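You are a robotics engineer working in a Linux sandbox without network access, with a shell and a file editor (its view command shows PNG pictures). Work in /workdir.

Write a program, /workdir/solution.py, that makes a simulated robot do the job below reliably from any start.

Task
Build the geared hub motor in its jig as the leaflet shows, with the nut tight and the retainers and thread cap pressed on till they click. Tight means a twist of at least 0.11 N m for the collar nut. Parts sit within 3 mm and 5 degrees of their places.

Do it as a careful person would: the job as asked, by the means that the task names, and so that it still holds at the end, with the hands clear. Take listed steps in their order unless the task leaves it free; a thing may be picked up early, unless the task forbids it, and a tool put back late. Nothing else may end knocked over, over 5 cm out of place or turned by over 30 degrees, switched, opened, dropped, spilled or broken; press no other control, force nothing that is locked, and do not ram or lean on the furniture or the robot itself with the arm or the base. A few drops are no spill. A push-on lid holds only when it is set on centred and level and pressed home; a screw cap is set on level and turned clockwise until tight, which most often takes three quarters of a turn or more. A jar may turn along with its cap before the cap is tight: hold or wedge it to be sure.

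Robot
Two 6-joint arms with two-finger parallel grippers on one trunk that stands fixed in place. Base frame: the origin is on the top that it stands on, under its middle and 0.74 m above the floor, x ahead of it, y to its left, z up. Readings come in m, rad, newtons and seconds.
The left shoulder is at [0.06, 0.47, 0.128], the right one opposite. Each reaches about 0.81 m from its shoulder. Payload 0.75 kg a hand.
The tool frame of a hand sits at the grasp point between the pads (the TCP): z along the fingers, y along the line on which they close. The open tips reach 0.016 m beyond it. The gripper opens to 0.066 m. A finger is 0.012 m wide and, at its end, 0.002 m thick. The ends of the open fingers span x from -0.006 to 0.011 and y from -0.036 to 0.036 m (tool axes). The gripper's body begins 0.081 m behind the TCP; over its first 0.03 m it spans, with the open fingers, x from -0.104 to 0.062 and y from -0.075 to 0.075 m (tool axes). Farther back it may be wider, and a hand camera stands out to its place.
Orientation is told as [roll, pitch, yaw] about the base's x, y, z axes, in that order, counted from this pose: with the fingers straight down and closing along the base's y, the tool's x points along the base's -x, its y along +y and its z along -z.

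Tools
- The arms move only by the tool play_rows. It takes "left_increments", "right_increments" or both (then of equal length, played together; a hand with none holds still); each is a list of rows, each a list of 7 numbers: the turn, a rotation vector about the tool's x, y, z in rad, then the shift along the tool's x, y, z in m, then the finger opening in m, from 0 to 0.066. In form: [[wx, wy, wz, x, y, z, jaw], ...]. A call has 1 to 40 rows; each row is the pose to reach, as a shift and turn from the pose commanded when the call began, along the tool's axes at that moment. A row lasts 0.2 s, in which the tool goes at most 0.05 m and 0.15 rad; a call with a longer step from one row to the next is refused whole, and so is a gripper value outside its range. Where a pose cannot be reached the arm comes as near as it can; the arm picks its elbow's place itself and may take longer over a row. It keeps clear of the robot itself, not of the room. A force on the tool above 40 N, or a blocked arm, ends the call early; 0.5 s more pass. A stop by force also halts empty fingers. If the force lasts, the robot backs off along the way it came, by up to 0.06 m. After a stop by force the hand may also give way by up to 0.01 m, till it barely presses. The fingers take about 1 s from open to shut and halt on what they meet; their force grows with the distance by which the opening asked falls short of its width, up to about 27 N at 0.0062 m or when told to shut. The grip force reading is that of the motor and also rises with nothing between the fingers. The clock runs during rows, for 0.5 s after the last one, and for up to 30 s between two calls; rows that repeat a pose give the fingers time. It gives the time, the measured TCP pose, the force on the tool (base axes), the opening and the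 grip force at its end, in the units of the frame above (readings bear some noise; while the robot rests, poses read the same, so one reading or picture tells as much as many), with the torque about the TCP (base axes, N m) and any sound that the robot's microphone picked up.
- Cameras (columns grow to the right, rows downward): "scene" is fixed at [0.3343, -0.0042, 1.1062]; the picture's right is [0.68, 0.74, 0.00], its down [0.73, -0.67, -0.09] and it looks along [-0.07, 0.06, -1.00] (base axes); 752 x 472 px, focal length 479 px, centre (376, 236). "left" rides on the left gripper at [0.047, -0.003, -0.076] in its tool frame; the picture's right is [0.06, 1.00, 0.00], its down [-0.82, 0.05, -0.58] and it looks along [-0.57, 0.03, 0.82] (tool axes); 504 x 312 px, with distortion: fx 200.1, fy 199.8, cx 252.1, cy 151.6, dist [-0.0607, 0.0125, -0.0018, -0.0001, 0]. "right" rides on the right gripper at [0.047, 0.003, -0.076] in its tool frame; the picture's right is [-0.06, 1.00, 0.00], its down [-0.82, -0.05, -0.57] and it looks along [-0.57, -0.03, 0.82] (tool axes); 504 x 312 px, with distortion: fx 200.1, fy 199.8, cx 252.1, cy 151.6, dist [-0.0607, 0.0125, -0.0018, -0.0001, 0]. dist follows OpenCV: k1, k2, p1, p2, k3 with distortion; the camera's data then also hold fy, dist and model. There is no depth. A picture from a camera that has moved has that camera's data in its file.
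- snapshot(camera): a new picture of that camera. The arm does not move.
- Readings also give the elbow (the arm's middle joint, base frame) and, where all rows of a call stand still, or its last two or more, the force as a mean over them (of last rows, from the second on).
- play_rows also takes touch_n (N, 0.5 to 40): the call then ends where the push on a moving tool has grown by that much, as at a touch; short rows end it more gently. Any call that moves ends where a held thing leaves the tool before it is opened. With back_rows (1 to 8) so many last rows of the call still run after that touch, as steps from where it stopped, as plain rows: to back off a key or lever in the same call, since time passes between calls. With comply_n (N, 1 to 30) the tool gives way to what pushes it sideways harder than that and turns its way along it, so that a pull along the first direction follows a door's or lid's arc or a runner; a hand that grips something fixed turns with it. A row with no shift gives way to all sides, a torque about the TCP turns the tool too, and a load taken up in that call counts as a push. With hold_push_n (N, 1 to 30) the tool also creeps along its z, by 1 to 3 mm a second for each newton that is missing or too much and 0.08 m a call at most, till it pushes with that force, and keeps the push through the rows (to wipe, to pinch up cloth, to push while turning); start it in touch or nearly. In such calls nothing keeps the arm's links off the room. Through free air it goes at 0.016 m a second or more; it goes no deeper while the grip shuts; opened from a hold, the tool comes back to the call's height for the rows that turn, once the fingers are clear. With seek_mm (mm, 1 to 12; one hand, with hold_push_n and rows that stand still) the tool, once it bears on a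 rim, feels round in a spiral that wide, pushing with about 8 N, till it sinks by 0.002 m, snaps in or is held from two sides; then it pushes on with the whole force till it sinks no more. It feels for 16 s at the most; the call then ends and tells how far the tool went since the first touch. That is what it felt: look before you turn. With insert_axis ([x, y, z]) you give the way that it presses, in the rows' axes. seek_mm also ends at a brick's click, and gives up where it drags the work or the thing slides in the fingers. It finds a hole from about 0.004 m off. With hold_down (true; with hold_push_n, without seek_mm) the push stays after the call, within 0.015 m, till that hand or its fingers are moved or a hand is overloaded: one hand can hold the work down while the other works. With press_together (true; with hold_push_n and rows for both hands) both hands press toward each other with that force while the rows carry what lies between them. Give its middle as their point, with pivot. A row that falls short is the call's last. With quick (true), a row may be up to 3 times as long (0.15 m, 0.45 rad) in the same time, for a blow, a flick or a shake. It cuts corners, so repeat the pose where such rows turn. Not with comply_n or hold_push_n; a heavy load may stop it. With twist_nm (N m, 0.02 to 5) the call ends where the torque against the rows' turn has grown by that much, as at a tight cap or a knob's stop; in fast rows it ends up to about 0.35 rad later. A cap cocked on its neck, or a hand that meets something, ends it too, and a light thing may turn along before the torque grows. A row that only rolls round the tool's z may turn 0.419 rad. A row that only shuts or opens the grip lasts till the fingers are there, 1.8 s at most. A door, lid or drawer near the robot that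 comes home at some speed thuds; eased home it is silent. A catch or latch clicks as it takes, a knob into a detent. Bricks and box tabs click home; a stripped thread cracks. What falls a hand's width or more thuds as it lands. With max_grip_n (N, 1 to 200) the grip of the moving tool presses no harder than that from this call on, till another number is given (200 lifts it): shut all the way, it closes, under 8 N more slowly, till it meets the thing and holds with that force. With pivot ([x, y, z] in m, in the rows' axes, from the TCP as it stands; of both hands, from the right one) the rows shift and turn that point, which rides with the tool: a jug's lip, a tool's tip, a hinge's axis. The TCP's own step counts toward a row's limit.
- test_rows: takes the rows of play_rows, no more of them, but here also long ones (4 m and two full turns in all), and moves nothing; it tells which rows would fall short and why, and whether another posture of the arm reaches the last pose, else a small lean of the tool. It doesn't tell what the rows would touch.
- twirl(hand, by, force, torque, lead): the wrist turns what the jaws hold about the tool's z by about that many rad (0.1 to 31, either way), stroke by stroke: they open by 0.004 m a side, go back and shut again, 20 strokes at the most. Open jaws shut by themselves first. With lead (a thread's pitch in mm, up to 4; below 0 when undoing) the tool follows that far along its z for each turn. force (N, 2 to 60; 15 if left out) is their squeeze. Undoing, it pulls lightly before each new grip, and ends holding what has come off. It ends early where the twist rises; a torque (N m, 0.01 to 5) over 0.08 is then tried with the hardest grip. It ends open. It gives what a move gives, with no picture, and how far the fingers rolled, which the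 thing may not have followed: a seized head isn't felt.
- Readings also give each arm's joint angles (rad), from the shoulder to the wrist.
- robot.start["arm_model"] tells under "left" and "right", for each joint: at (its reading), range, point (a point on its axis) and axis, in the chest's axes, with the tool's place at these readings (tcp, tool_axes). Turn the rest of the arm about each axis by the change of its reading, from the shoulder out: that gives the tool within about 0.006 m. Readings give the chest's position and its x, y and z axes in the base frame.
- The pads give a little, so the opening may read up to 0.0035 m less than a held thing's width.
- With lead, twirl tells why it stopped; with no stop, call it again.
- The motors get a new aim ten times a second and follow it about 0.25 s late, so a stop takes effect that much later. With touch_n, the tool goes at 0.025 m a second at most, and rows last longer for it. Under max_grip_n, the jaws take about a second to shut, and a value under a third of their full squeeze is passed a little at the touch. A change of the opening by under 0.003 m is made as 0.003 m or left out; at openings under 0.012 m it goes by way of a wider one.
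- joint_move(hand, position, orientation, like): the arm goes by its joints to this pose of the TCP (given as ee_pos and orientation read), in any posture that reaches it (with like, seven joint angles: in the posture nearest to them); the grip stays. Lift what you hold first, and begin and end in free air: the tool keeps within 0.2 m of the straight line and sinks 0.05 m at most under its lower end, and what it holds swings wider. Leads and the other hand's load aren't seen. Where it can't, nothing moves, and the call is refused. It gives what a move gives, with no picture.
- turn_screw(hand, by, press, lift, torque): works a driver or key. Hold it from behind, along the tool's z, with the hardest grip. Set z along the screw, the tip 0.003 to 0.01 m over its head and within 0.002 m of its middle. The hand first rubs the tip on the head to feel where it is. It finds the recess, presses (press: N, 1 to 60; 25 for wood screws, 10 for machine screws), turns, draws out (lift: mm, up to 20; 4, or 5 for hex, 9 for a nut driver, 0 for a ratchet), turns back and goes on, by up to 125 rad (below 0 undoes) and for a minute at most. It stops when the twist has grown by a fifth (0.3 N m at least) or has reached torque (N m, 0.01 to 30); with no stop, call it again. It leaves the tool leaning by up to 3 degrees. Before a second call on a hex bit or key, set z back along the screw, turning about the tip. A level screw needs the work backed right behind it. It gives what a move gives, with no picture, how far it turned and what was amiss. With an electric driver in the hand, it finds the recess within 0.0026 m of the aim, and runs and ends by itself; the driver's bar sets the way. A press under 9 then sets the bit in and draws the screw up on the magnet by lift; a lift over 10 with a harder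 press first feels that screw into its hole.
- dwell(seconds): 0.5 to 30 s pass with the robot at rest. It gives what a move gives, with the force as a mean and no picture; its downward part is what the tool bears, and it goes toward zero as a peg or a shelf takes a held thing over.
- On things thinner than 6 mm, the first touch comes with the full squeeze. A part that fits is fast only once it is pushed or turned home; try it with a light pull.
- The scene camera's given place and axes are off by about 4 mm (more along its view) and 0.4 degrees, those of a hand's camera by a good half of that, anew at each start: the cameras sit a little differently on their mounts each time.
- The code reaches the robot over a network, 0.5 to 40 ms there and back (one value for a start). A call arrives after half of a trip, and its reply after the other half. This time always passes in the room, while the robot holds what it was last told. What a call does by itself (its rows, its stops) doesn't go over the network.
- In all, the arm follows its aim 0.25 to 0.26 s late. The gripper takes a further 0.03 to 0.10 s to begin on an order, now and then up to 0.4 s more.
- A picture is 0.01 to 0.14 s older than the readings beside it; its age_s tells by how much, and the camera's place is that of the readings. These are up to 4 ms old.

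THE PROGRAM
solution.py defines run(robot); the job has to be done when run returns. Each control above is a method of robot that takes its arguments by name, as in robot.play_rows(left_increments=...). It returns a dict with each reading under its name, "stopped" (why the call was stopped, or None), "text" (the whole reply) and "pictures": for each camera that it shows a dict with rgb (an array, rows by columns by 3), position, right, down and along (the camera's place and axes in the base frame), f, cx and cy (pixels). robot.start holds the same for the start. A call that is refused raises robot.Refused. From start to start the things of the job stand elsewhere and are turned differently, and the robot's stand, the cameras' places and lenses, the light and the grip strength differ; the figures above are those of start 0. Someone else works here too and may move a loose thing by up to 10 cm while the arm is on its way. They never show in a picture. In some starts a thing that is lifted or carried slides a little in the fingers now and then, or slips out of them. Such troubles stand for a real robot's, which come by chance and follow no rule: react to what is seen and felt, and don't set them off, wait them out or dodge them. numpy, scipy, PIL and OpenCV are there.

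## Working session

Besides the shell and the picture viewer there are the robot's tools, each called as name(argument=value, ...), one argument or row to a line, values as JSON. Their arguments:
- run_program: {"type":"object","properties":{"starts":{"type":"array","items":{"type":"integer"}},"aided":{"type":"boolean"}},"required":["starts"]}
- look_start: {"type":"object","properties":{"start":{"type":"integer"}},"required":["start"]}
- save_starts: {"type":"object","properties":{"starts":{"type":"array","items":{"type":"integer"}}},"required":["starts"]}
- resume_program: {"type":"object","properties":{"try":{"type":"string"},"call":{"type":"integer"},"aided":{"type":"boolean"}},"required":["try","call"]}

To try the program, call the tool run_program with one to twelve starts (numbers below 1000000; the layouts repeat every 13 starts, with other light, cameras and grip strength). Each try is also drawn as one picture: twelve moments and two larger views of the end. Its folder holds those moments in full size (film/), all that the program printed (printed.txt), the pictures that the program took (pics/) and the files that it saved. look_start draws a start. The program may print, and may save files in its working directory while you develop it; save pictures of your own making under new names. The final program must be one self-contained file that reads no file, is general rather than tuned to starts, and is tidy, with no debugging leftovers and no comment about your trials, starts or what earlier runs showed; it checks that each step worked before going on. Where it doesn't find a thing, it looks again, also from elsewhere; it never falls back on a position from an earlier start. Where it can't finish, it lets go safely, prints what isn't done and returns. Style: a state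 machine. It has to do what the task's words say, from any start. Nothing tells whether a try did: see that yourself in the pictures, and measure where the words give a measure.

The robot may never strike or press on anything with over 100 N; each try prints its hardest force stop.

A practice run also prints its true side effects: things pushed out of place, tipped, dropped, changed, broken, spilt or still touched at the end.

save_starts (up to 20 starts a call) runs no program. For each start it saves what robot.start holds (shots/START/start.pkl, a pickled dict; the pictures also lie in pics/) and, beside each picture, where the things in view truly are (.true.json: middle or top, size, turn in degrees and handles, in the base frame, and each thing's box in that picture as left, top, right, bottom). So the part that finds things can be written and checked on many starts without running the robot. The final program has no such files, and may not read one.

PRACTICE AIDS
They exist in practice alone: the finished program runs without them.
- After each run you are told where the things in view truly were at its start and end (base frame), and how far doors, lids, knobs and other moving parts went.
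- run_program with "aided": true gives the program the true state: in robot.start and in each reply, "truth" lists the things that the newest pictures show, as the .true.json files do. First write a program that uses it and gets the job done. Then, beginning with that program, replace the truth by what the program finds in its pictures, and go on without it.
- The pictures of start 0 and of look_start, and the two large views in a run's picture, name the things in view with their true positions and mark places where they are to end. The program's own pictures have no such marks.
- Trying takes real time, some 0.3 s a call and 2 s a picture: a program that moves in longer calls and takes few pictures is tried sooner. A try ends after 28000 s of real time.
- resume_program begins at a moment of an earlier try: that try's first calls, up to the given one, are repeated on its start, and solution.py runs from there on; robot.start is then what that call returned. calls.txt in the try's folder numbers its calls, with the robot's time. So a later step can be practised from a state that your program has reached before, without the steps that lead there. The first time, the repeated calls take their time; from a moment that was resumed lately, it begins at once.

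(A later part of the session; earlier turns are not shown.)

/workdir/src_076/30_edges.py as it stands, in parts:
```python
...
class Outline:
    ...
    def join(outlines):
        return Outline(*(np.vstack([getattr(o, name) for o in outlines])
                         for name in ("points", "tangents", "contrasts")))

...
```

run_program(
  starts=[100,101,102,103,104,105,106,107,108,109],
)

```text
start 100: the program ran to its end; ended at 1836 s after 1048 calls; force stops 0; side effects: none; picture: runs/076_start100/film.png
truly, at the start (base frame, m): drive cover middle [0.295, -0.217, 0.009], turned 94.0 degrees; sealed bearing middle [0.186, -0.222, 0.005], turned 97.0 degrees; long axle middle [0.065, -0.335, 0.101], turned 90.0 degrees; planet carrier middle [0.28, -0.354, 0.019], turned 99.0 degrees; planet gear middle [0.179, -0.289, 0.006], turned 96.0 degrees; planet gear middle [0.157, -0.346, 0.006], turned 79.0 degrees; planet gear middle [0.266, -0.453, 0.006], turned 57.0 degrees; rotor bell middle [0.065, -0.25, 0.034], turned 90.0 degrees; small stator middle [0.284, 0.085, 0.019], turned 86.0 degrees; hub shell middle [0.033, 0.14, 0.046], turned 89.0 degrees; top cover middle [0.304, 0.206, 0.008], turned 92.0 degrees; sealed bearing middle [0.169, 0.126, 0.005], turned 114.0 degrees; dust seal middle [0.162, 0.214, 0.005], turned 122.0 degrees; gear retainer middle [0.304, -0.12, 0.005], turned 127.0 degrees; gear retainer middle [0.309, -0.056, 0.005], turned 108.0 degrees; thread cap middle [0.249, 0.338, 0.007], turned 75.0 degrees
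truly, at the end (base frame, m): hub shell middle [0.169, -0.06, 0.091], turned 154.0 degrees; top cover middle [0.17, -0.06, 0.141], turned 62.0 degrees; dust seal middle [0.17, -0.06, 0.154], turned -70.0 degrees; thick washer middle [0.17, -0.06, 0.174], turned 45.0 degrees; collar nut middle [0.17, -0.06, 0.183], turned -47.0 degrees; thread cap middle [0.17, -0.06, 0.197], turned 30.0 degrees
The hub motor is built.

start 101: the program ran to its end; ended at 1690 s after 1002 calls; force stops 0; side effects: none; picture: runs/076_start101/film.png
truly, at the start (base frame, m): drive cover middle [0.282, -0.17, 0.009], turned 96.0 degrees; sealed bearing middle [0.182, -0.129, 0.005], turned 70.0 degrees; long axle middle [0.065, -0.285, 0.101], turned 90.0 degrees; planet carrier middle [0.276, -0.32, 0.019], turned 74.0 degrees; planet gear middle [0.159, -0.194, 0.006], turned 92.0 degrees; planet gear middle [0.128, -0.34, 0.006], turned 113.0 degrees; planet gear middle [0.184, -0.417, 0.006], turned 71.0 degrees; rotor bell middle [0.065, -0.2, 0.034], turned 90.0 degrees; small stator middle [0.322, 0.11, 0.019], turned 75.0 degrees; hub shell middle [0.101, 0.179, 0.046], turned 93.0 degrees; top cover middle [0.31, 0.277, 0.008], turned 82.0 degrees; sealed bearing middle [0.232, 0.108, 0.005], turned 61.0 degrees; dust seal middle [0.098, 0.322, 0.005], turned 97.0 degrees; brass spacer middle [0.216, 0.249, 0.007], turned 85.0 degrees; thick washer middle [0.2, 0.375, 0.016], turned 90.0 degrees; gear retainer middle [0.341, -0.041, 0.005], turned 79.0 degrees
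truly, at the end (base frame, m): hub shell middle [0.17, -0.011, 0.091], turned 97.0 degrees; top cover middle [0.17, -0.01, 0.141], turned 37.0 degrees; dust seal middle [0.17, -0.011, 0.154], turned -174.0 degrees; thick washer middle [0.17, -0.011, 0.174], turned 26.0 degrees; collar nut middle [0.17, -0.011, 0.183], turned -107.0 degrees; thread cap middle [0.17, -0.011, 0.197], turned 52.0 degrees
The hub motor is built.

start 102: the program ran to its end; ended at 1698 s after 976 calls; force stops 0; side effects: none; picture: runs/076_start102/film.png
truly, at the start (base frame, m): drive cover middle [0.304, -0.229, 0.009], turned 88.0 degrees; sealed bearing middle [0.263, -0.128, 0.005], turned 97.0 degrees; long axle middle [0.065, -0.285, 0.101], turned 90.0 degrees; planet carrier middle [0.324, -0.366, 0.019], turned 93.0 degrees; planet gear middle [0.153, -0.211, 0.006], turned 107.0 degrees; planet gear middle [0.196, -0.306, 0.006], turned 83.0 degrees; planet gear middle [0.208, -0.383, 0.006], turned 99.0 degrees; rotor bell middle [0.065, -0.2, 0.034], turned 90.0 degrees; small stator middle [0.321, 0.133, 0.019], turned 110.0 degrees; hub shell middle [0.017, 0.135, 0.046], turned 83.0 degrees; top cover middle [0.322, 0.29, 0.008], turned 90.0 degrees; sealed bearing middle [0.194, 0.154, 0.005], turned 105.0 degrees; dust seal middle [0.142, 0.325, 0.005], turned 65.0 degrees; brass spacer middle [0.049, 0.315, 0.007], turned 96.0 degrees; thick washer middle [0.2, 0.375, 0.016], turned 90.0 degrees; gear retainer middle [0.181, -0.122, 0.005], turned 86.0 degrees
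truly, at the end (base frame, m): hub shell middle [0.169, -0.011, 0.091], turned 110.0 degrees; top cover middle [0.17, -0.011, 0.141], turned 45.0 degrees; dust seal middle [0.17, -0.01, 0.154], turned 37.0 degrees; thick washer middle [0.17, -0.01, 0.174], turned 34.0 degrees; collar nut middle [0.17, -0.01, 0.183], turned 151.0 degrees; thread cap middle [0.17, -0.01, 0.197], turned 41.0 degrees
The hub motor is built.

start 103: the program ran to its end; ended at 1780 s after 1035 calls; force stops 0; side effects: none; picture: runs/076_start103/film.png
truly, at the start (base frame, m): drive cover middle [0.278, -0.113, 0.009], turned 88.0 degrees; long axle middle [0.065, -0.235, 0.101], turned 90.0 degrees; planet carrier middle [0.306, -0.262, 0.019], turned 68.0 degrees; planet gear middle [0.171, -0.147, 0.006], turned 72.0 degrees; planet gear middle [0.184, -0.208, 0.006], turned 79.0 degrees; rotor bell middle [0.065, -0.15, 0.034], turned 90.0 degrees; small stator middle [0.335, 0.201, 0.019], turned 99.0 degrees; hub shell middle [0.023, 0.149, 0.046], turned 66.0 degrees; top cover middle [0.286, 0.32, 0.008], turned 91.0 degrees; sealed bearing middle [0.207, 0.186, 0.005], turned 66.0 degrees; dust seal middle [0.152, 0.375, 0.005], turned 90.0 degrees; brass spacer middle [0.087, 0.331, 0.007], turned 54.0 degrees; thick washer middle [0.2, 0.425, 0.016], turned 90.0 degrees; gear retainer middle [0.282, -0.012, 0.005], turned 95.0 degrees; gear retainer middle [0.362, 0.072, 0.005], turned 63.0 degrees; collar nut middle [0.15, 0.299, 0.007], turned 89.0 degrees
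truly, at the end (base frame, m): hub shell middle [0.169, 0.04, 0.091], turned 57.0 degrees; top cover middle [0.17, 0.04, 0.141], turned 45.0 degrees; dust seal middle [0.17, 0.04, 0.154], turned 99.0 degrees; thick washer middle [0.17, 0.041, 0.175], turned -73.0 degrees; collar nut middle [0.17, 0.04, 0.183], turned 102.0 degrees; thread cap middle [0.17, 0.04, 0.197], turned 10.0 degrees
The hub motor is built.

start 104: the program ran to its end; ended at 1719 s after 996 calls; force stops 0; side effects: none; picture: runs/076_start104/film.png
truly, at the start (base frame, m): drive cover middle [0.31, -0.119, 0.009], turned 90.0 degrees; sealed bearing middle [0.157, -0.111, 0.005], turned 121.0 degrees; long axle middle [0.065, -0.235, 0.101], turned 90.0 degrees; planet carrier middle [0.295, -0.278, 0.019], turned 61.0 degrees; planet gear middle [0.158, -0.186, 0.006], turned 77.0 degrees; planet gear middle [0.198, -0.254, 0.006], turned 71.0 degrees; planet gear middle [0.101, -0.345, 0.006], turned 58.0 degrees; rotor bell middle [0.065, -0.15, 0.034], turned 90.0 degrees; small stator middle [0.3, 0.19, 0.019], turned 85.0 degrees; hub shell middle [0.013, 0.153, 0.046], turned 70.0 degrees; top cover middle [0.309, 0.307, 0.008], turned 93.0 degrees; sealed bearing middle [0.178, 0.17, 0.005], turned 122.0 degrees; dust seal middle [0.206, 0.344, 0.005], turned 107.0 degrees; brass spacer middle [0.208, 0.233, 0.007], turned 60.0 degrees; thick washer middle [0.2, 0.425, 0.016], turned 90.0 degrees; gear retainer middle [0.272, 0.124, 0.005], turned 80.0 degrees
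truly, at the end (base frame, m): drive cover middle [0.17, 0.04, 0.049], turned 105.0 degrees; hub shell middle [0.169, 0.04, 0.091], turned 80.0 degrees; top cover middle [0.17, 0.04, 0.141], turned 46.0 degrees; dust seal middle [0.17, 0.04, 0.154], turned -131.0 degrees; brass spacer middle [0.17, 0.04, 0.165], turned 28.0 degrees; thick washer middle [0.17, 0.04, 0.174], turned 13.0 degrees; collar nut middle [0.17, 0.04, 0.183], turned 102.0 degrees; thread cap middle [0.17, 0.04, 0.197], turned 38.0 degrees
The hub motor is built.

start 105: the program ran to its end; ended at 1683 s after 1028 calls; force stops 0; side effects: none; picture: runs/076_start105/film.png
truly, at the start (base frame, m): drive cover middle [0.277, -0.144, 0.009], turned 92.0 degrees; sealed bearing middle [0.056, -0.065, 0.005], turned 90.0 degrees; long axle middle [0.065, -0.235, 0.101], turned 90.0 degrees; planet carrier middle [0.315, -0.28, 0.019], turned 111.0 degrees; planet gear middle [0.159, -0.161, 0.006], turned 62.0 degrees; planet gear middle [0.172, -0.229, 0.006], turned 60.0 degrees; planet gear middle [0.125, -0.311, 0.006], turned 98.0 degrees; rotor bell middle [0.065, -0.15, 0.034], turned 90.0 degrees; small stator middle [0.32, 0.188, 0.019], turned 105.0 degrees; hub shell middle [0.035, 0.194, 0.046], turned 72.0 degrees; top cover middle [0.303, 0.323, 0.008], turned 88.0 degrees; sealed bearing middle [0.169, 0.23, 0.005], turned 123.0 degrees; dust seal middle [0.168, 0.371, 0.005], turned 100.0 degrees; brass spacer middle [0.108, 0.358, 0.007], turned 97.0 degrees; gear retainer middle [0.361, 0.022, 0.005], turned 87.0 degrees; gear retainer middle [0.283, 0.003, 0.005], turned 65.0 degrees
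truly, at the end (base frame, m): hub shell middle [0.17, 0.039, 0.091], turned 65.0 degrees; top cover middle [0.17, 0.04, 0.141], turned 44.0 degrees; dust seal middle [0.17, 0.04, 0.154], turned 47.0 degrees; thick washer middle [0.17, 0.04, 0.175], turned -166.0 degrees; collar nut middle [0.17, 0.04, 0.183], turned 47.0 degrees; thread cap middle [0.17, 0.04, 0.197], turned 42.0 degrees
The hub motor is built.

start 106: the program ran to its end; ended at 1758 s after 1054 calls; force stops 0; side effects: none; picture: runs/076_start106/film.png
truly, at the start (base frame, m): drive cover middle [0.313, -0.159, 0.009], turned 92.0 degrees; sealed bearing middle [0.052, -0.112, 0.005], turned 92.0 degrees; long axle middle [0.065, -0.285, 0.101], turned 90.0 degrees; planet carrier middle [0.306, -0.351, 0.019], turned 68.0 degrees; planet gear middle [0.195, -0.232, 0.006], turned 115.0 degrees; planet gear middle [0.199, -0.331, 0.006], turned 76.0 degrees; rotor bell middle [0.065, -0.2, 0.034], turned 90.0 degrees; small stator middle [0.336, 0.155, 0.019], turned 105.0 degrees; hub shell middle [0.018, 0.166, 0.046], turned 110.0 degrees; top cover middle [0.293, 0.292, 0.008], turned 92.0 degrees; sealed bearing middle [0.235, 0.128, 0.005], turned 56.0 degrees; dust seal middle [0.173, 0.242, 0.005], turned 102.0 degrees; brass spacer middle [-0.016, 0.288, 0.007], turned 105.0 degrees; thick washer middle [0.2, 0.375, 0.016], turned 90.0 degrees; gear retainer middle [0.345, -0.019, 0.005], turned 102.0 degrees; gear retainer middle [0.306, -0.066, 0.005], turned 112.0 degrees
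truly, at the end (base frame, m): hub shell middle [0.171, -0.01, 0.091], turned 133.0 degrees; top cover middle [0.17, -0.01, 0.141], turned 61.0 degrees; dust seal middle [0.17, -0.01, 0.154], turned 69.0 degrees; thick washer middle [0.17, -0.01, 0.175], turned 31.0 degrees; collar nut middle [0.17, -0.01, 0.183], turned -168.0 degrees; thread cap middle [0.17, -0.01, 0.197], turned 172.0 degrees
The hub motor is built.

start 107: the program ran to its end; ended at 1802 s after 1064 calls; force stops 0; side effects: none; picture: runs/076_start107/film.png
truly, at the start (base frame, m): drive cover middle [0.299, -0.14, 0.009], turned 96.0 degrees; sealed bearing middle [0.156, -0.081, 0.005], turned 109.0 degrees; long axle middle [0.065, -0.235, 0.101], turned 90.0 degrees; planet carrier middle [0.324, -0.304, 0.019], turned 101.0 degrees; planet gear middle [0.154, -0.163, 0.006], turned 94.0 degrees; planet gear middle [0.146, -0.247, 0.006], turned 104.0 degrees; planet gear middle [0.068, -0.314, 0.006], turned 81.0 degrees; rotor bell middle [0.065, -0.15, 0.034], turned 90.0 degrees; small stator middle [0.317, 0.183, 0.019], turned 77.0 degrees; hub shell middle [0.022, 0.229, 0.046], turned 85.0 degrees; top cover middle [0.312, 0.321, 0.008], turned 98.0 degrees; sealed bearing middle [0.144, 0.219, 0.005], turned 106.0 degrees; dust seal middle [0.146, 0.283, 0.005], turned 85.0 degrees; brass spacer middle [0.125, 0.337, 0.007], turned 74.0 degrees; thick washer middle [0.2, 0.425, 0.016], turned 90.0 degrees; gear retainer middle [0.362, 0.026, 0.005], turned 109.0 degrees
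truly, at the end (base frame, m): hub shell middle [0.17, 0.039, 0.091], turned 94.0 degrees; top cover middle [0.17, 0.04, 0.141], turned 52.0 degrees; dust seal middle [0.17, 0.04, 0.154], turned 51.0 degrees; thick washer middle [0.17, 0.04, 0.174], turned 10.0 degrees; collar nut middle [0.17, 0.04, 0.183], turned 87.0 degrees; thread cap middle [0.17, 0.04, 0.197], turned 3.0 degrees
The hub motor is built.

start 108: the program ran to its end; ended at 1710 s after 1034 calls; force stops 0; side effects: none; picture: runs/076_start108/film.png
truly, at the start (base frame, m): drive cover middle [0.329, -0.217, 0.009], turned 87.0 degrees; sealed bearing middle [0.236, -0.151, 0.005], turned 96.0 degrees; long axle middle [0.115, -0.285, 0.101], turned 90.0 degrees; planet carrier middle [0.343, -0.372, 0.019], turned 64.0 degrees; planet gear middle [0.22, -0.225, 0.006], turned 122.0 degrees; planet gear middle [0.228, -0.288, 0.006], turned 83.0 degrees; planet gear middle [0.169, -0.387, 0.006], turned 82.0 degrees; rotor bell middle [0.115, -0.2, 0.034], turned 90.0 degrees; small stator middle [0.352, 0.104, 0.019], turned 89.0 degrees; hub shell middle [0.061, 0.16, 0.046], turned 95.0 degrees; top cover middle [0.35, 0.282, 0.008], turned 102.0 degrees; sealed bearing middle [0.269, 0.111, 0.005], turned 87.0 degrees; dust seal middle [0.105, 0.3, 0.005], turned 92.0 degrees; brass spacer middle [0.204, 0.165, 0.007], turned 83.0 degrees; thick washer middle [0.25, 0.375, 0.016], turned 90.0 degrees; gear retainer middle [0.332, -0.093, 0.005], turned 76.0 degrees
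truly, at the end (base frame, m): hub shell middle [0.219, -0.01, 0.091], turned 101.0 degrees; top cover middle [0.22, -0.01, 0.141], turned 58.0 degrees; dust seal middle [0.22, -0.01, 0.154], turned 67.0 degrees; thick washer middle [0.22, -0.01, 0.175], turned -113.0 degrees; collar nut middle [0.22, -0.01, 0.183], turned 40.0 degrees; thread cap middle [0.22, -0.01, 0.197], turned -63.0 degrees
The hub motor is built.

start 109: the program ran to its end; ended at 1769 s after 990 calls; force stops 0; side effects: none; picture: runs/076_start109/film.png
truly, at the start (base frame, m): drive cover middle [0.311, -0.124, 0.009], turned 79.0 degrees; sealed bearing middle [0.159, -0.073, 0.005], turned 90.0 degrees; long axle middle [0.065, -0.235, 0.101], turned 90.0 degrees; planet carrier middle [0.342, -0.267, 0.019], turned 90.0 degrees; planet gear middle [0.183, -0.152, 0.006], turned 57.0 degrees; planet gear middle [0.18, -0.221, 0.006], turned 120.0 degrees; planet gear middle [0.229, -0.299, 0.006], turned 70.0 degrees; rotor bell middle [0.065, -0.15, 0.034], turned 90.0 degrees; small stator middle [0.317, 0.181, 0.019], turned 103.0 degrees; hub shell middle [0.047, 0.225, 0.046], turned 108.0 degrees; top cover middle [0.296, 0.323, 0.008], turned 83.0 degrees; sealed bearing middle [0.187, 0.223, 0.005], turned 108.0 degrees; dust seal middle [0.171, 0.368, 0.005], turned 86.0 degrees; brass spacer middle [0.179, 0.281, 0.007], turned 95.0 degrees; thick washer middle [0.2, 0.425, 0.016], turned 90.0 degrees; gear retainer middle [0.219, -0.1, 0.005], turned 93.0 degrees
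truly, at the end (base frame, m): drive cover middle [0.17, 0.04, 0.049], turned 94.0 degrees; hub shell middle [0.17, 0.04, 0.091], turned 84.0 degrees; top cover middle [0.17, 0.041, 0.141], turned 38.0 degrees; dust seal middle [0.17, 0.041, 0.154], turned 41.0 degrees; brass spacer middle [0.17, 0.04, 0.165], turned 64.0 degrees; thick washer middle [0.17, 0.04, 0.174], turned 15.0 degrees; collar nut middle [0.17, 0.041, 0.183], turned 168.0 degrees; thread cap middle [0.17, 0.041, 0.197], turned 50.0 degrees
The hub motor is built.
```

```bash
cd /workdir; ls runs/076_start100 runs/076_start100/film | head -40; sed -n '1,3p;900,903p' runs/076_start100/calls.txt | cut -c1-300; for i in runs/076_start10?; do echo $i $(grep -c -i snap $i/calls.txt) $(grep -c -i -E "crack|thud|pop|left the tool" $i/calls.txt); done
```

```text
runs/076_start100:
calls.txt
film
film.png
pics
printed.txt
solution.py

runs/076_start100/film:
00_0s.png
01_48s.png
02_133s.png
03_230s.png
04_335s.png
05_464s.png
06_578s.png
07_795s.png
08_1094s.png
09_1350s.png
10_1580s.png
11_1836s.png
1 2.4 s play_rows
2 6.1 s play_rows
3 6.1 s snapshot
900 1559.6 s play_rows
901 1559.6 s snapshot
902 1561.8 s play_rows
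903 1562.5 s play_rows
runs/076_start100 196 0
runs/076_start101 174 0
runs/076_start102 174 0
runs/076_start103 182 0
runs/076_start104 183 0
runs/076_start105 174 0
runs/076_start106 187 0
runs/076_start107 186 0
runs/076_start108 174 0
runs/076_start109 181 0
```

View /workdir/runs/076_start100/film.png

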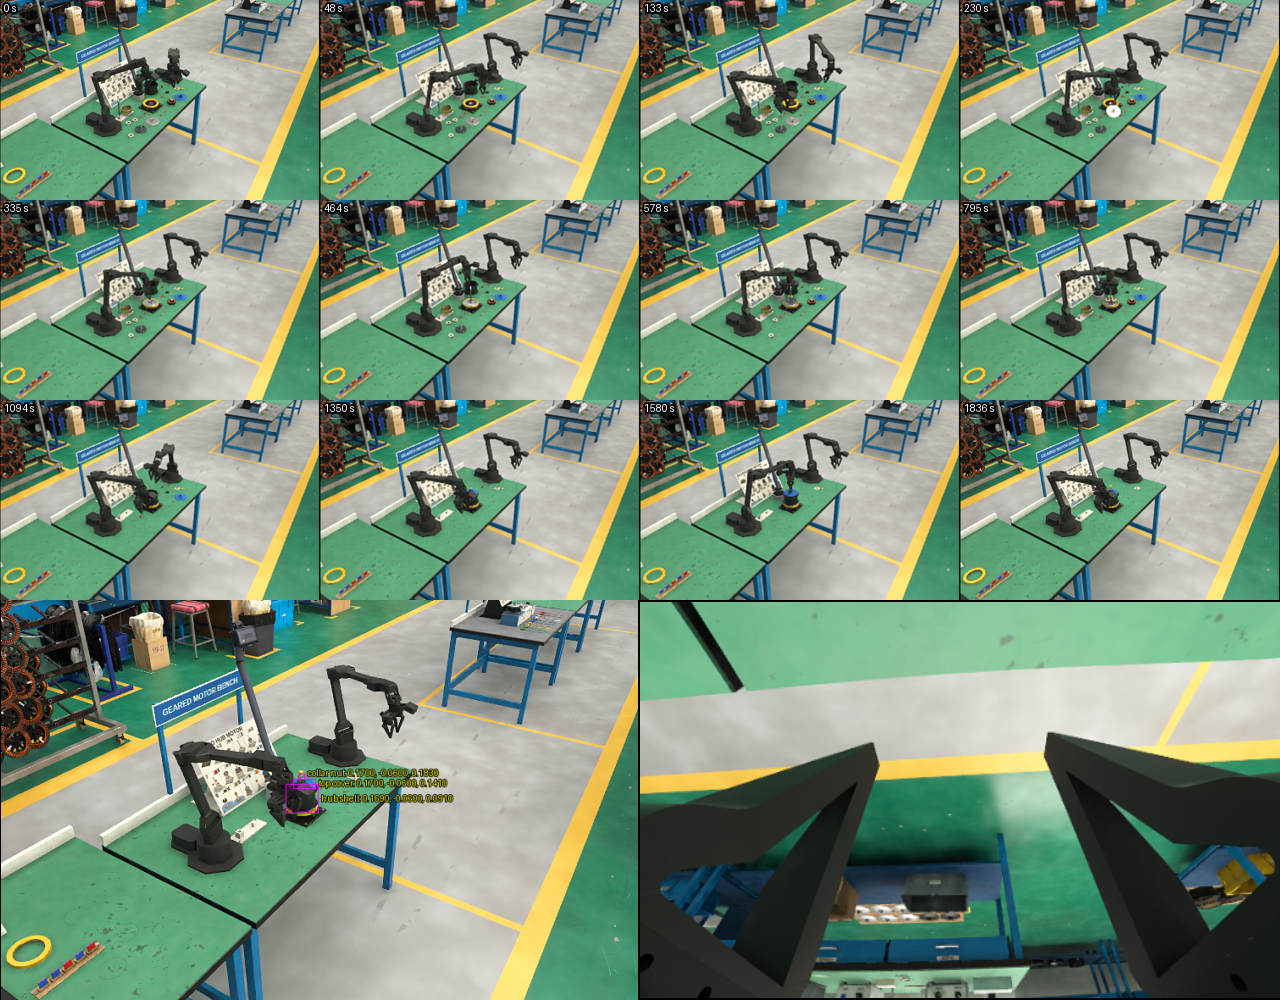

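```bash
cd /workdir && ls runs/076_start100/pics | head -4; ls runs/076_start100/pics | wc -l; cat > t99.py <<'E'
import glob,sys
for f in sorted(glob.glob('runs/%s_*/calls.txt'%sys.argv[1])):
    out=[];n=0;tot=0
    for l in open(f):
        w=l.split()
        if w[-1]=='snapshot': n+=1; tot+=1
        elif w[-1]=='test_rows' and n: out.append((n,tot)); n=0
        elif w[-1] not in('play_rows','test_rows'): print(l)
    out.append((n,tot))
    print(f[9:-10],len(out),' '.join('%d'%a+('(@%d)'%b if a not in(6,9,31) else '') for a,b in out))
E
python t99.py 076
```

```text
000_left.json
000_left.png
000_right.json
000_right.png
398
start100 23 31 9 6 6 9 6 6 6 6 6 9 9 9 6 6 6 6 9 16(@167) 6 6 9 8(@196)
start101 21 31 6 9 6 6 6 6 6 9 9 9 6 6 6 6 9 9 6 6 9 8(@174)
start102 21 31 6 9 6 6 6 6 6 9 9 9 6 6 6 6 9 9 6 6 9 8(@174)
start103 21 31 6 9 6 6 13(@71) 6 6 9 9 9 6 6 6 6 9 9 6 6 10(@174) 8(@182)
start104 22 31 6 9 6 6 6 6 6 9 9 9 6 6 6 6 9 9 9 6 6 9 8(@183)
start105 21 31 6 9 6 6 6 6 6 9 9 9 6 6 6 6 9 9 6 6 9 8(@174)
start106 23 31 6 9 6 6 6 6 6 6 7(@89) 9 9 9 6 6 6 6 9 9 6 6 9 8(@187)
start107 21 31 6 9 6 6 6 6 6 9 9 14(@108) 6 6 6 13(@139) 9 9 6 6 9 8(@186)
start108 21 31 6 9 6 6 6 6 6 9 9 9 6 6 6 6 9 9 6 6 9 8(@174)
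start109 21 31 6 9 6 6 6 13(@77) 6 9 9 9 6 6 6 6 9 9 6 6 9 8(@181)
```

```bash
cd /workdir && ls runs/076_start100/pics | sed -n '5,12p'; cat > t100.py <<'E'
import glob,sys,cv2,numpy as np,os
run=sys.argv[1]; fs=sorted(f for f in glob.glob('runs/%s/pics/*.png'%run) if not os.path.basename(f).startswith('000_'))
fs.sort(key=lambda f:int(os.path.basename(f).split('_')[0]))
idx=[i for r in sys.argv[2:] for i in range(int(r.split('-')[0]),int(r.split('-')[1])+1)]
T=[]
for i in idx:
    im=cv2.resize(cv2.imread(fs[i-1]),(302,187),interpolation=cv2.INTER_AREA); cv2.putText(im,'%d %s'%(i,os.path.basename(fs[i-1])[:-4]),(3,14),0,.45,(0,0,255),1); T.append(im)
while len(T)%5: T.append(T[0]*0)
cv2.imwrite('v/%s.png'%run,np.vstack([np.hstack(T[i:i+5]) for i in range(0,len(T),5)]))
E
python t100.py 076_start100 31-45 151-170; python t100.py 076_start104 136-160; python t100.py 076_start106 58-92
```

```text
000_scene.json
000_scene.png
004_left.json
004_left.png
006_left.json
006_left.png
009_left.json
009_left.png
```

View /workdir/v/076_start100.png

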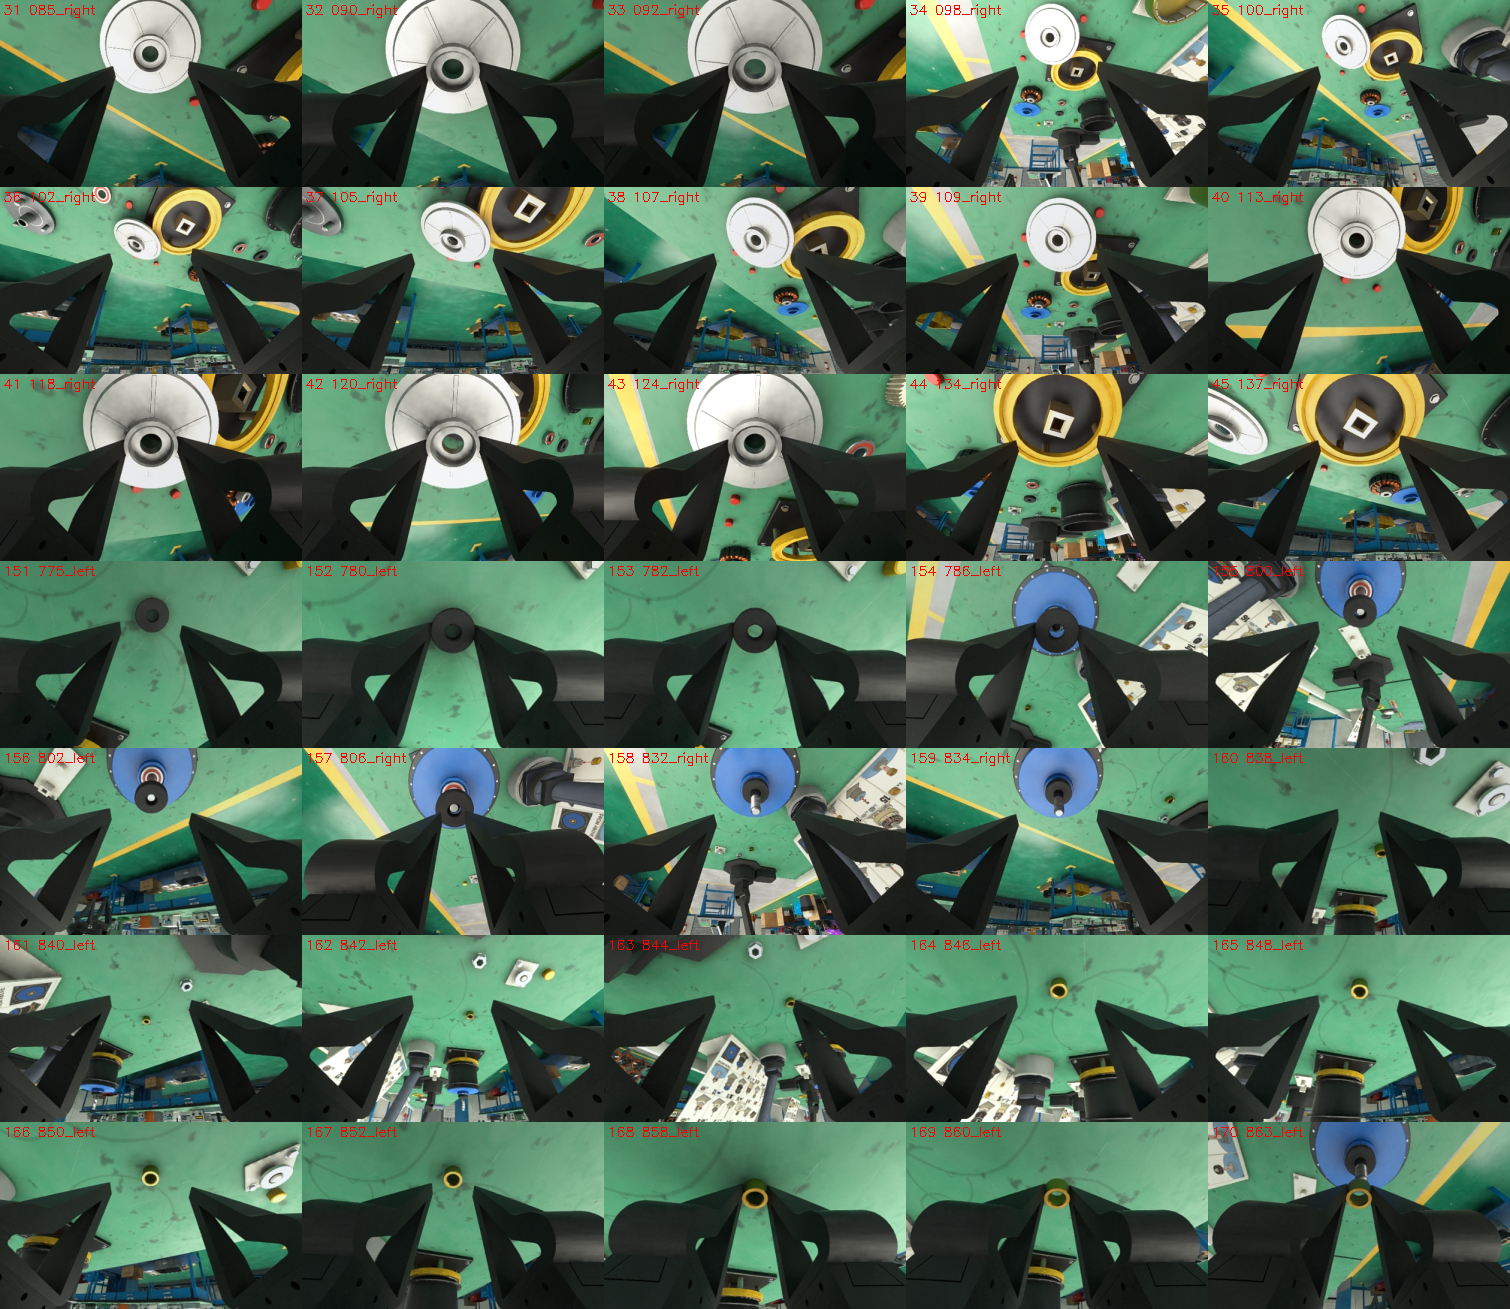

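View /workdir/v/076_start104.png

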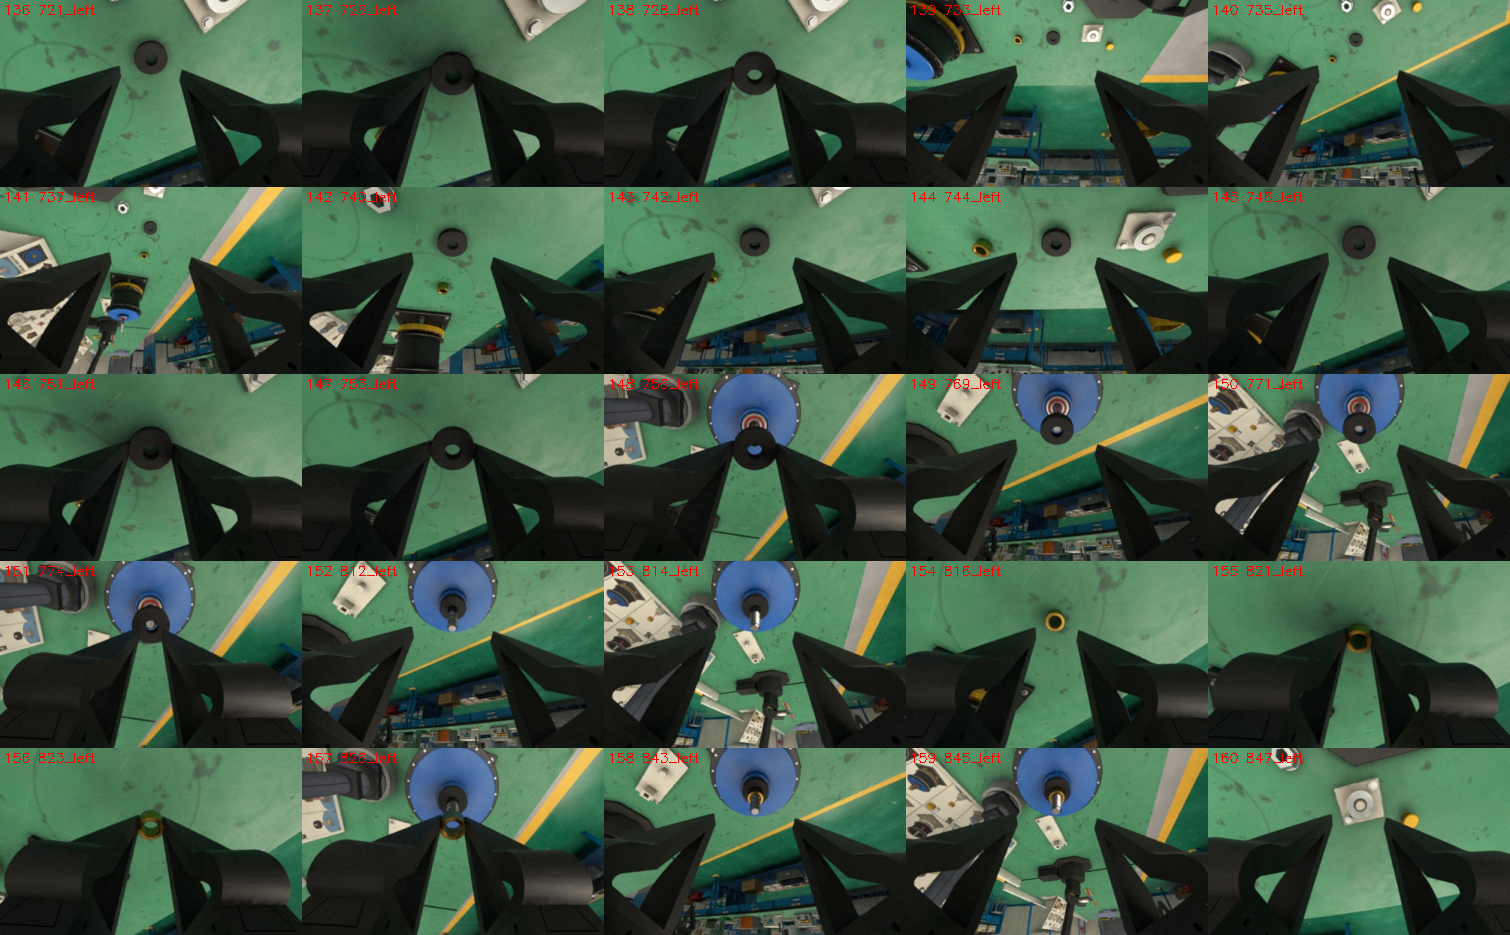

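View /workdir/v/076_start106.png

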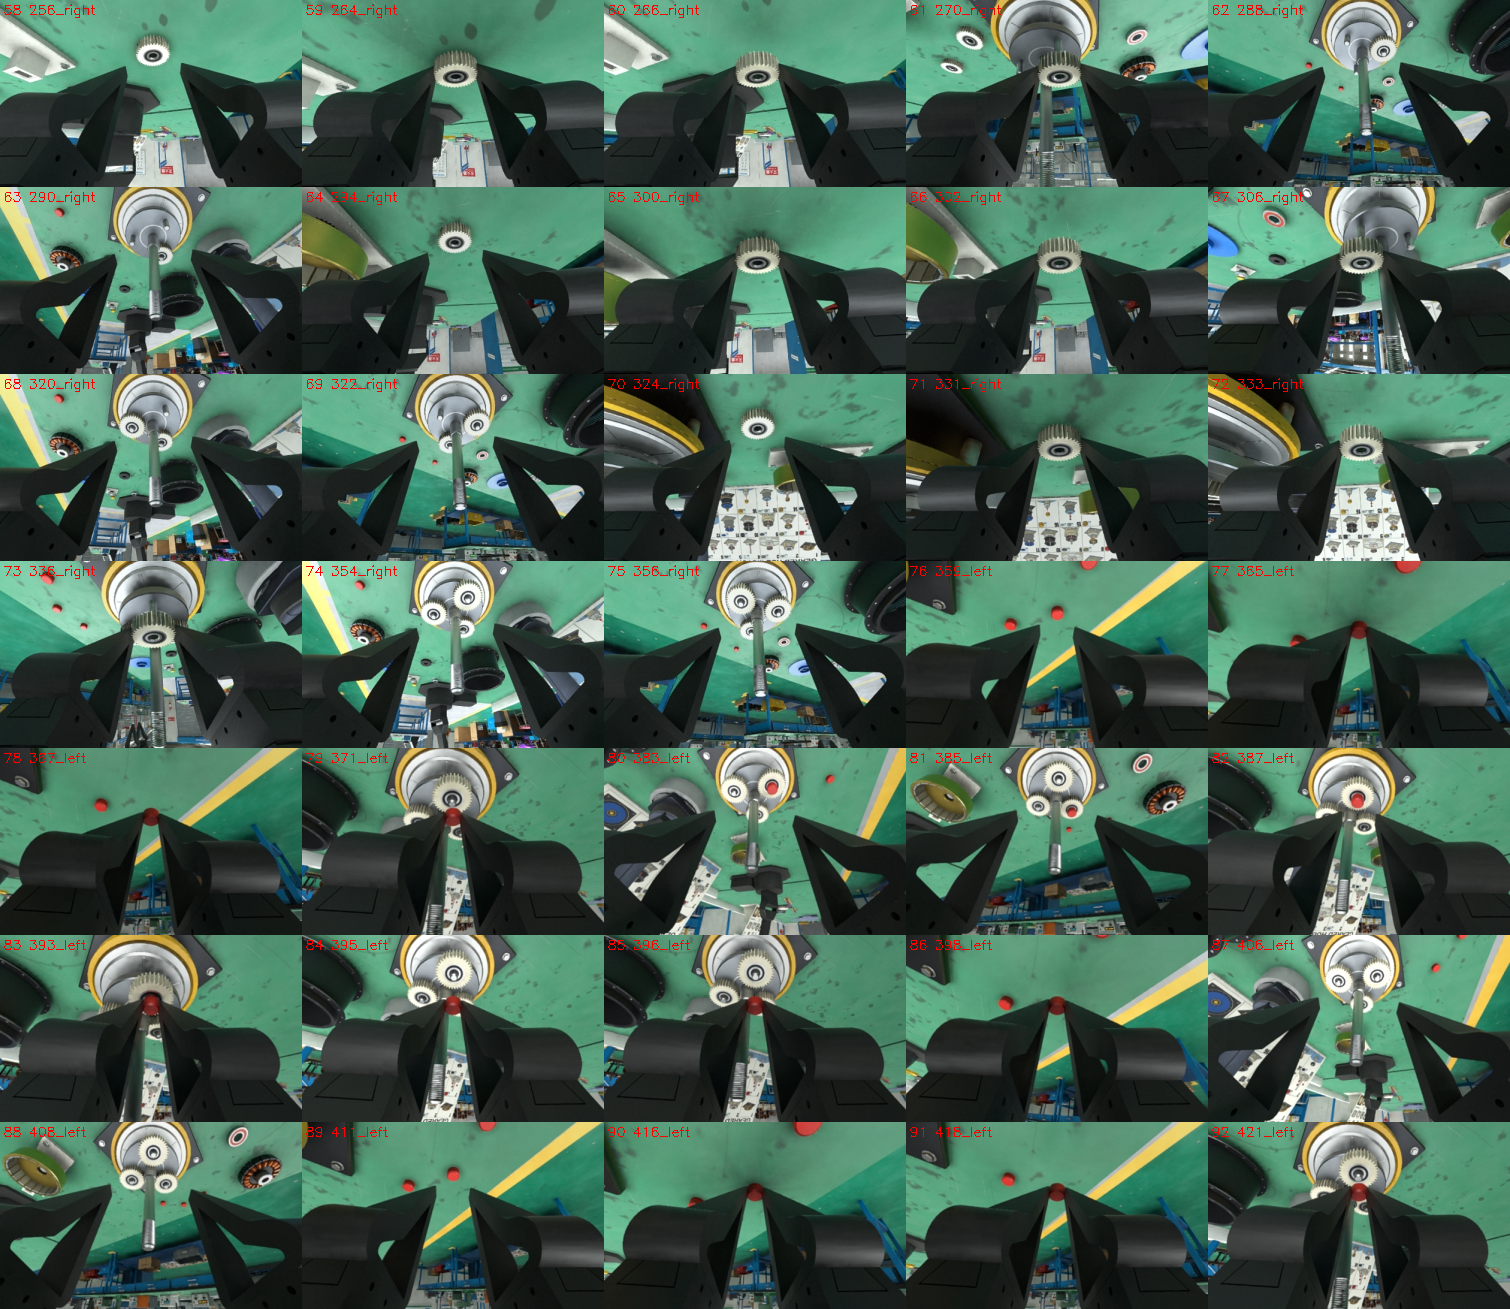

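```bash
cd /workdir && python t100.py 076_start103 63-72 165-174; python t100.py 076_start107 95-109 131-140; python t100.py 076_start109 69-78; python - <<'E'
import cv2,numpy as np
a=np.vstack([cv2.imread('/workdir/v/076_start%d.png'%i) for i in (103,109)]); cv2.imwrite('/workdir/v/076_a.png',a)
E
```

```text
(no output)
```

View /workdir/v/076_a.png

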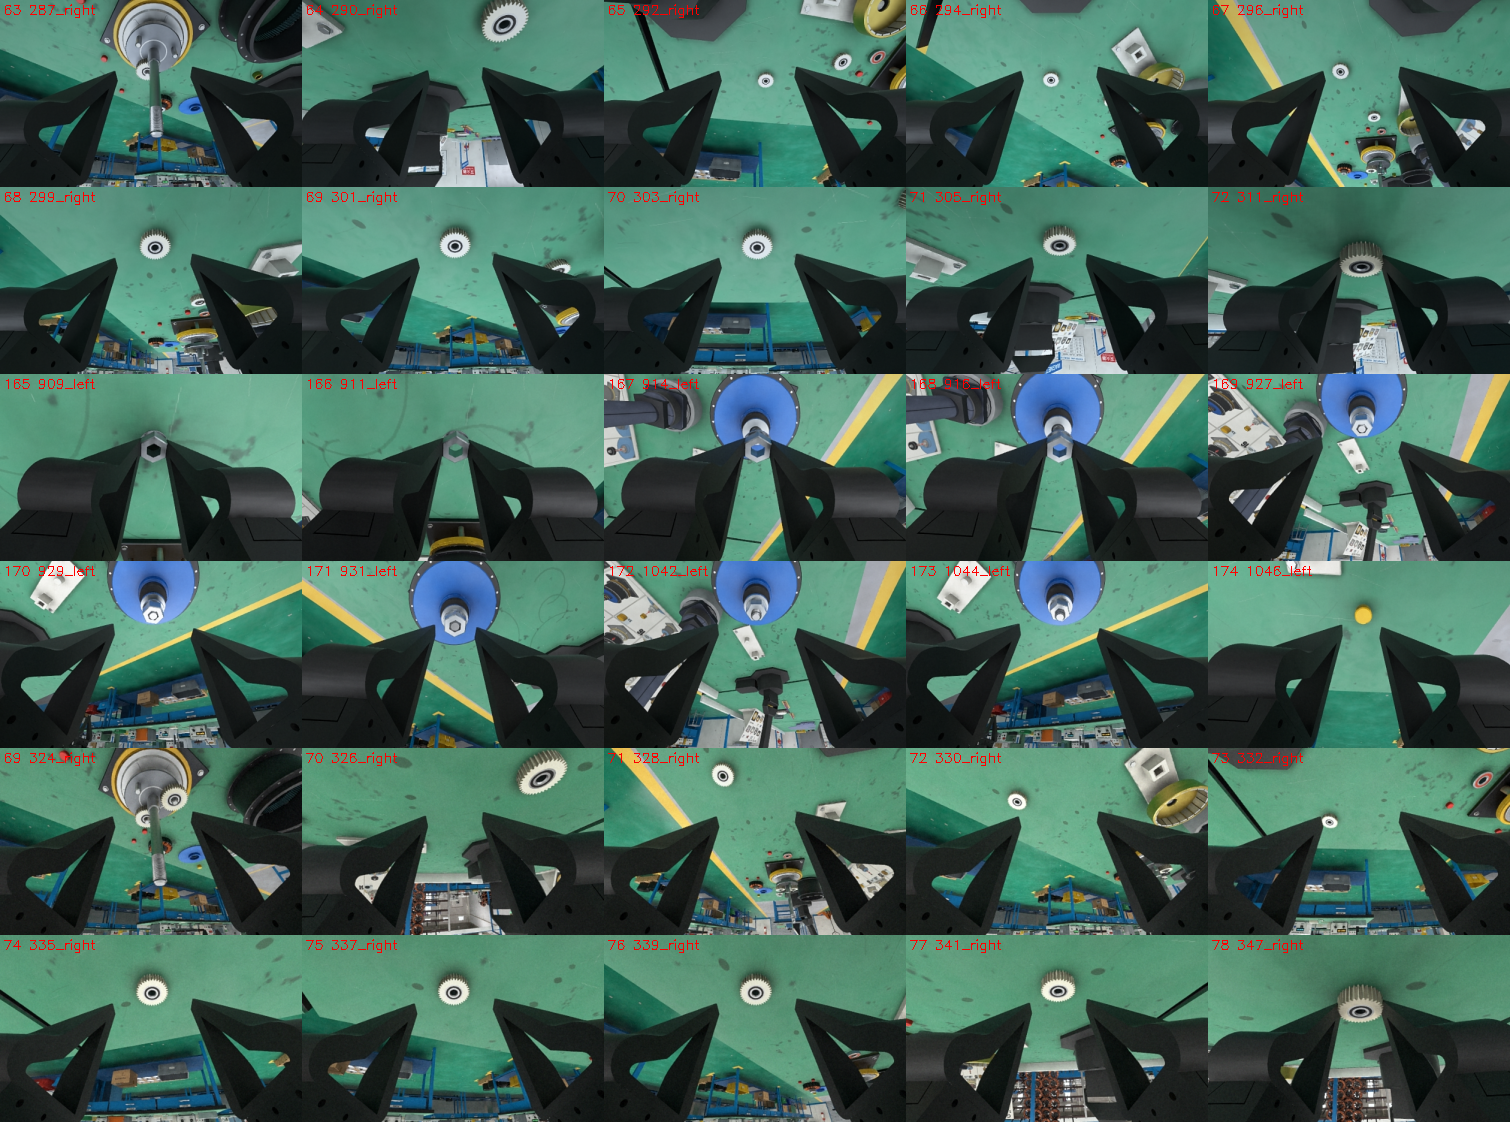

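View /workdir/v/076_start107.png

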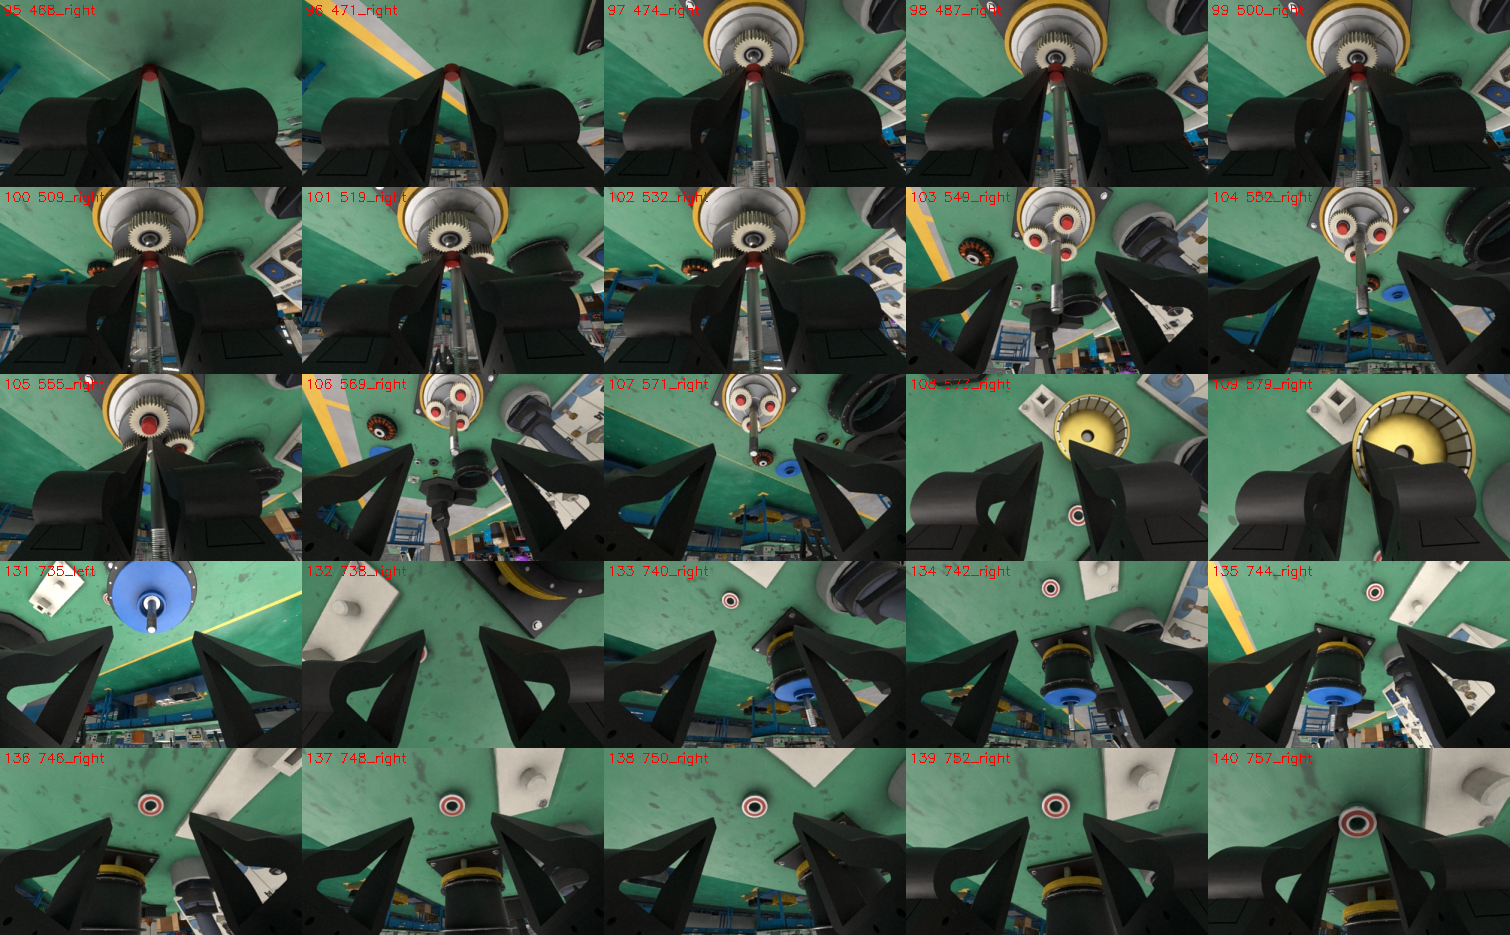

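```bash
cd /workdir && md5sum solution.py v/final_076.py runs/076_start10?/solution.py | cut -c1-32 | sort | uniq -c; cat runs/076_start10?/printed.txt | sort | uniq -c; python - <<'E'
import glob,cv2,numpy as np,os
T=[];U=[]
for s in range(100,110):
    fs=sorted(glob.glob('runs/076_start%d/pics/*.png'%s),key=lambda f:int(os.path.basename(f).split('_')[0]))
    im=cv2.imread(fs[-1])[0:150,152:352]; im=cv2.resize(im,(300,225)); cv2.putText(im,str(s),(3,16),0,.55,(0,0,255),2); T.append(im)
    f=cv2.imread('runs/076_start%d/film.png'%s)[600:960,60:540]; U.append(cv2.resize(f,(300,225),interpolation=cv2.INTER_AREA))
cv2.imwrite('v/076_end.png',np.vstack([np.hstack(T[:5]),np.hstack(U[:5]),np.hstack(T[5:]),np.hstack(U[5:])]))
E
```

```text
     12 7810e58c572c297cb0aeed028938104f
     10 The hub motor is built.
```

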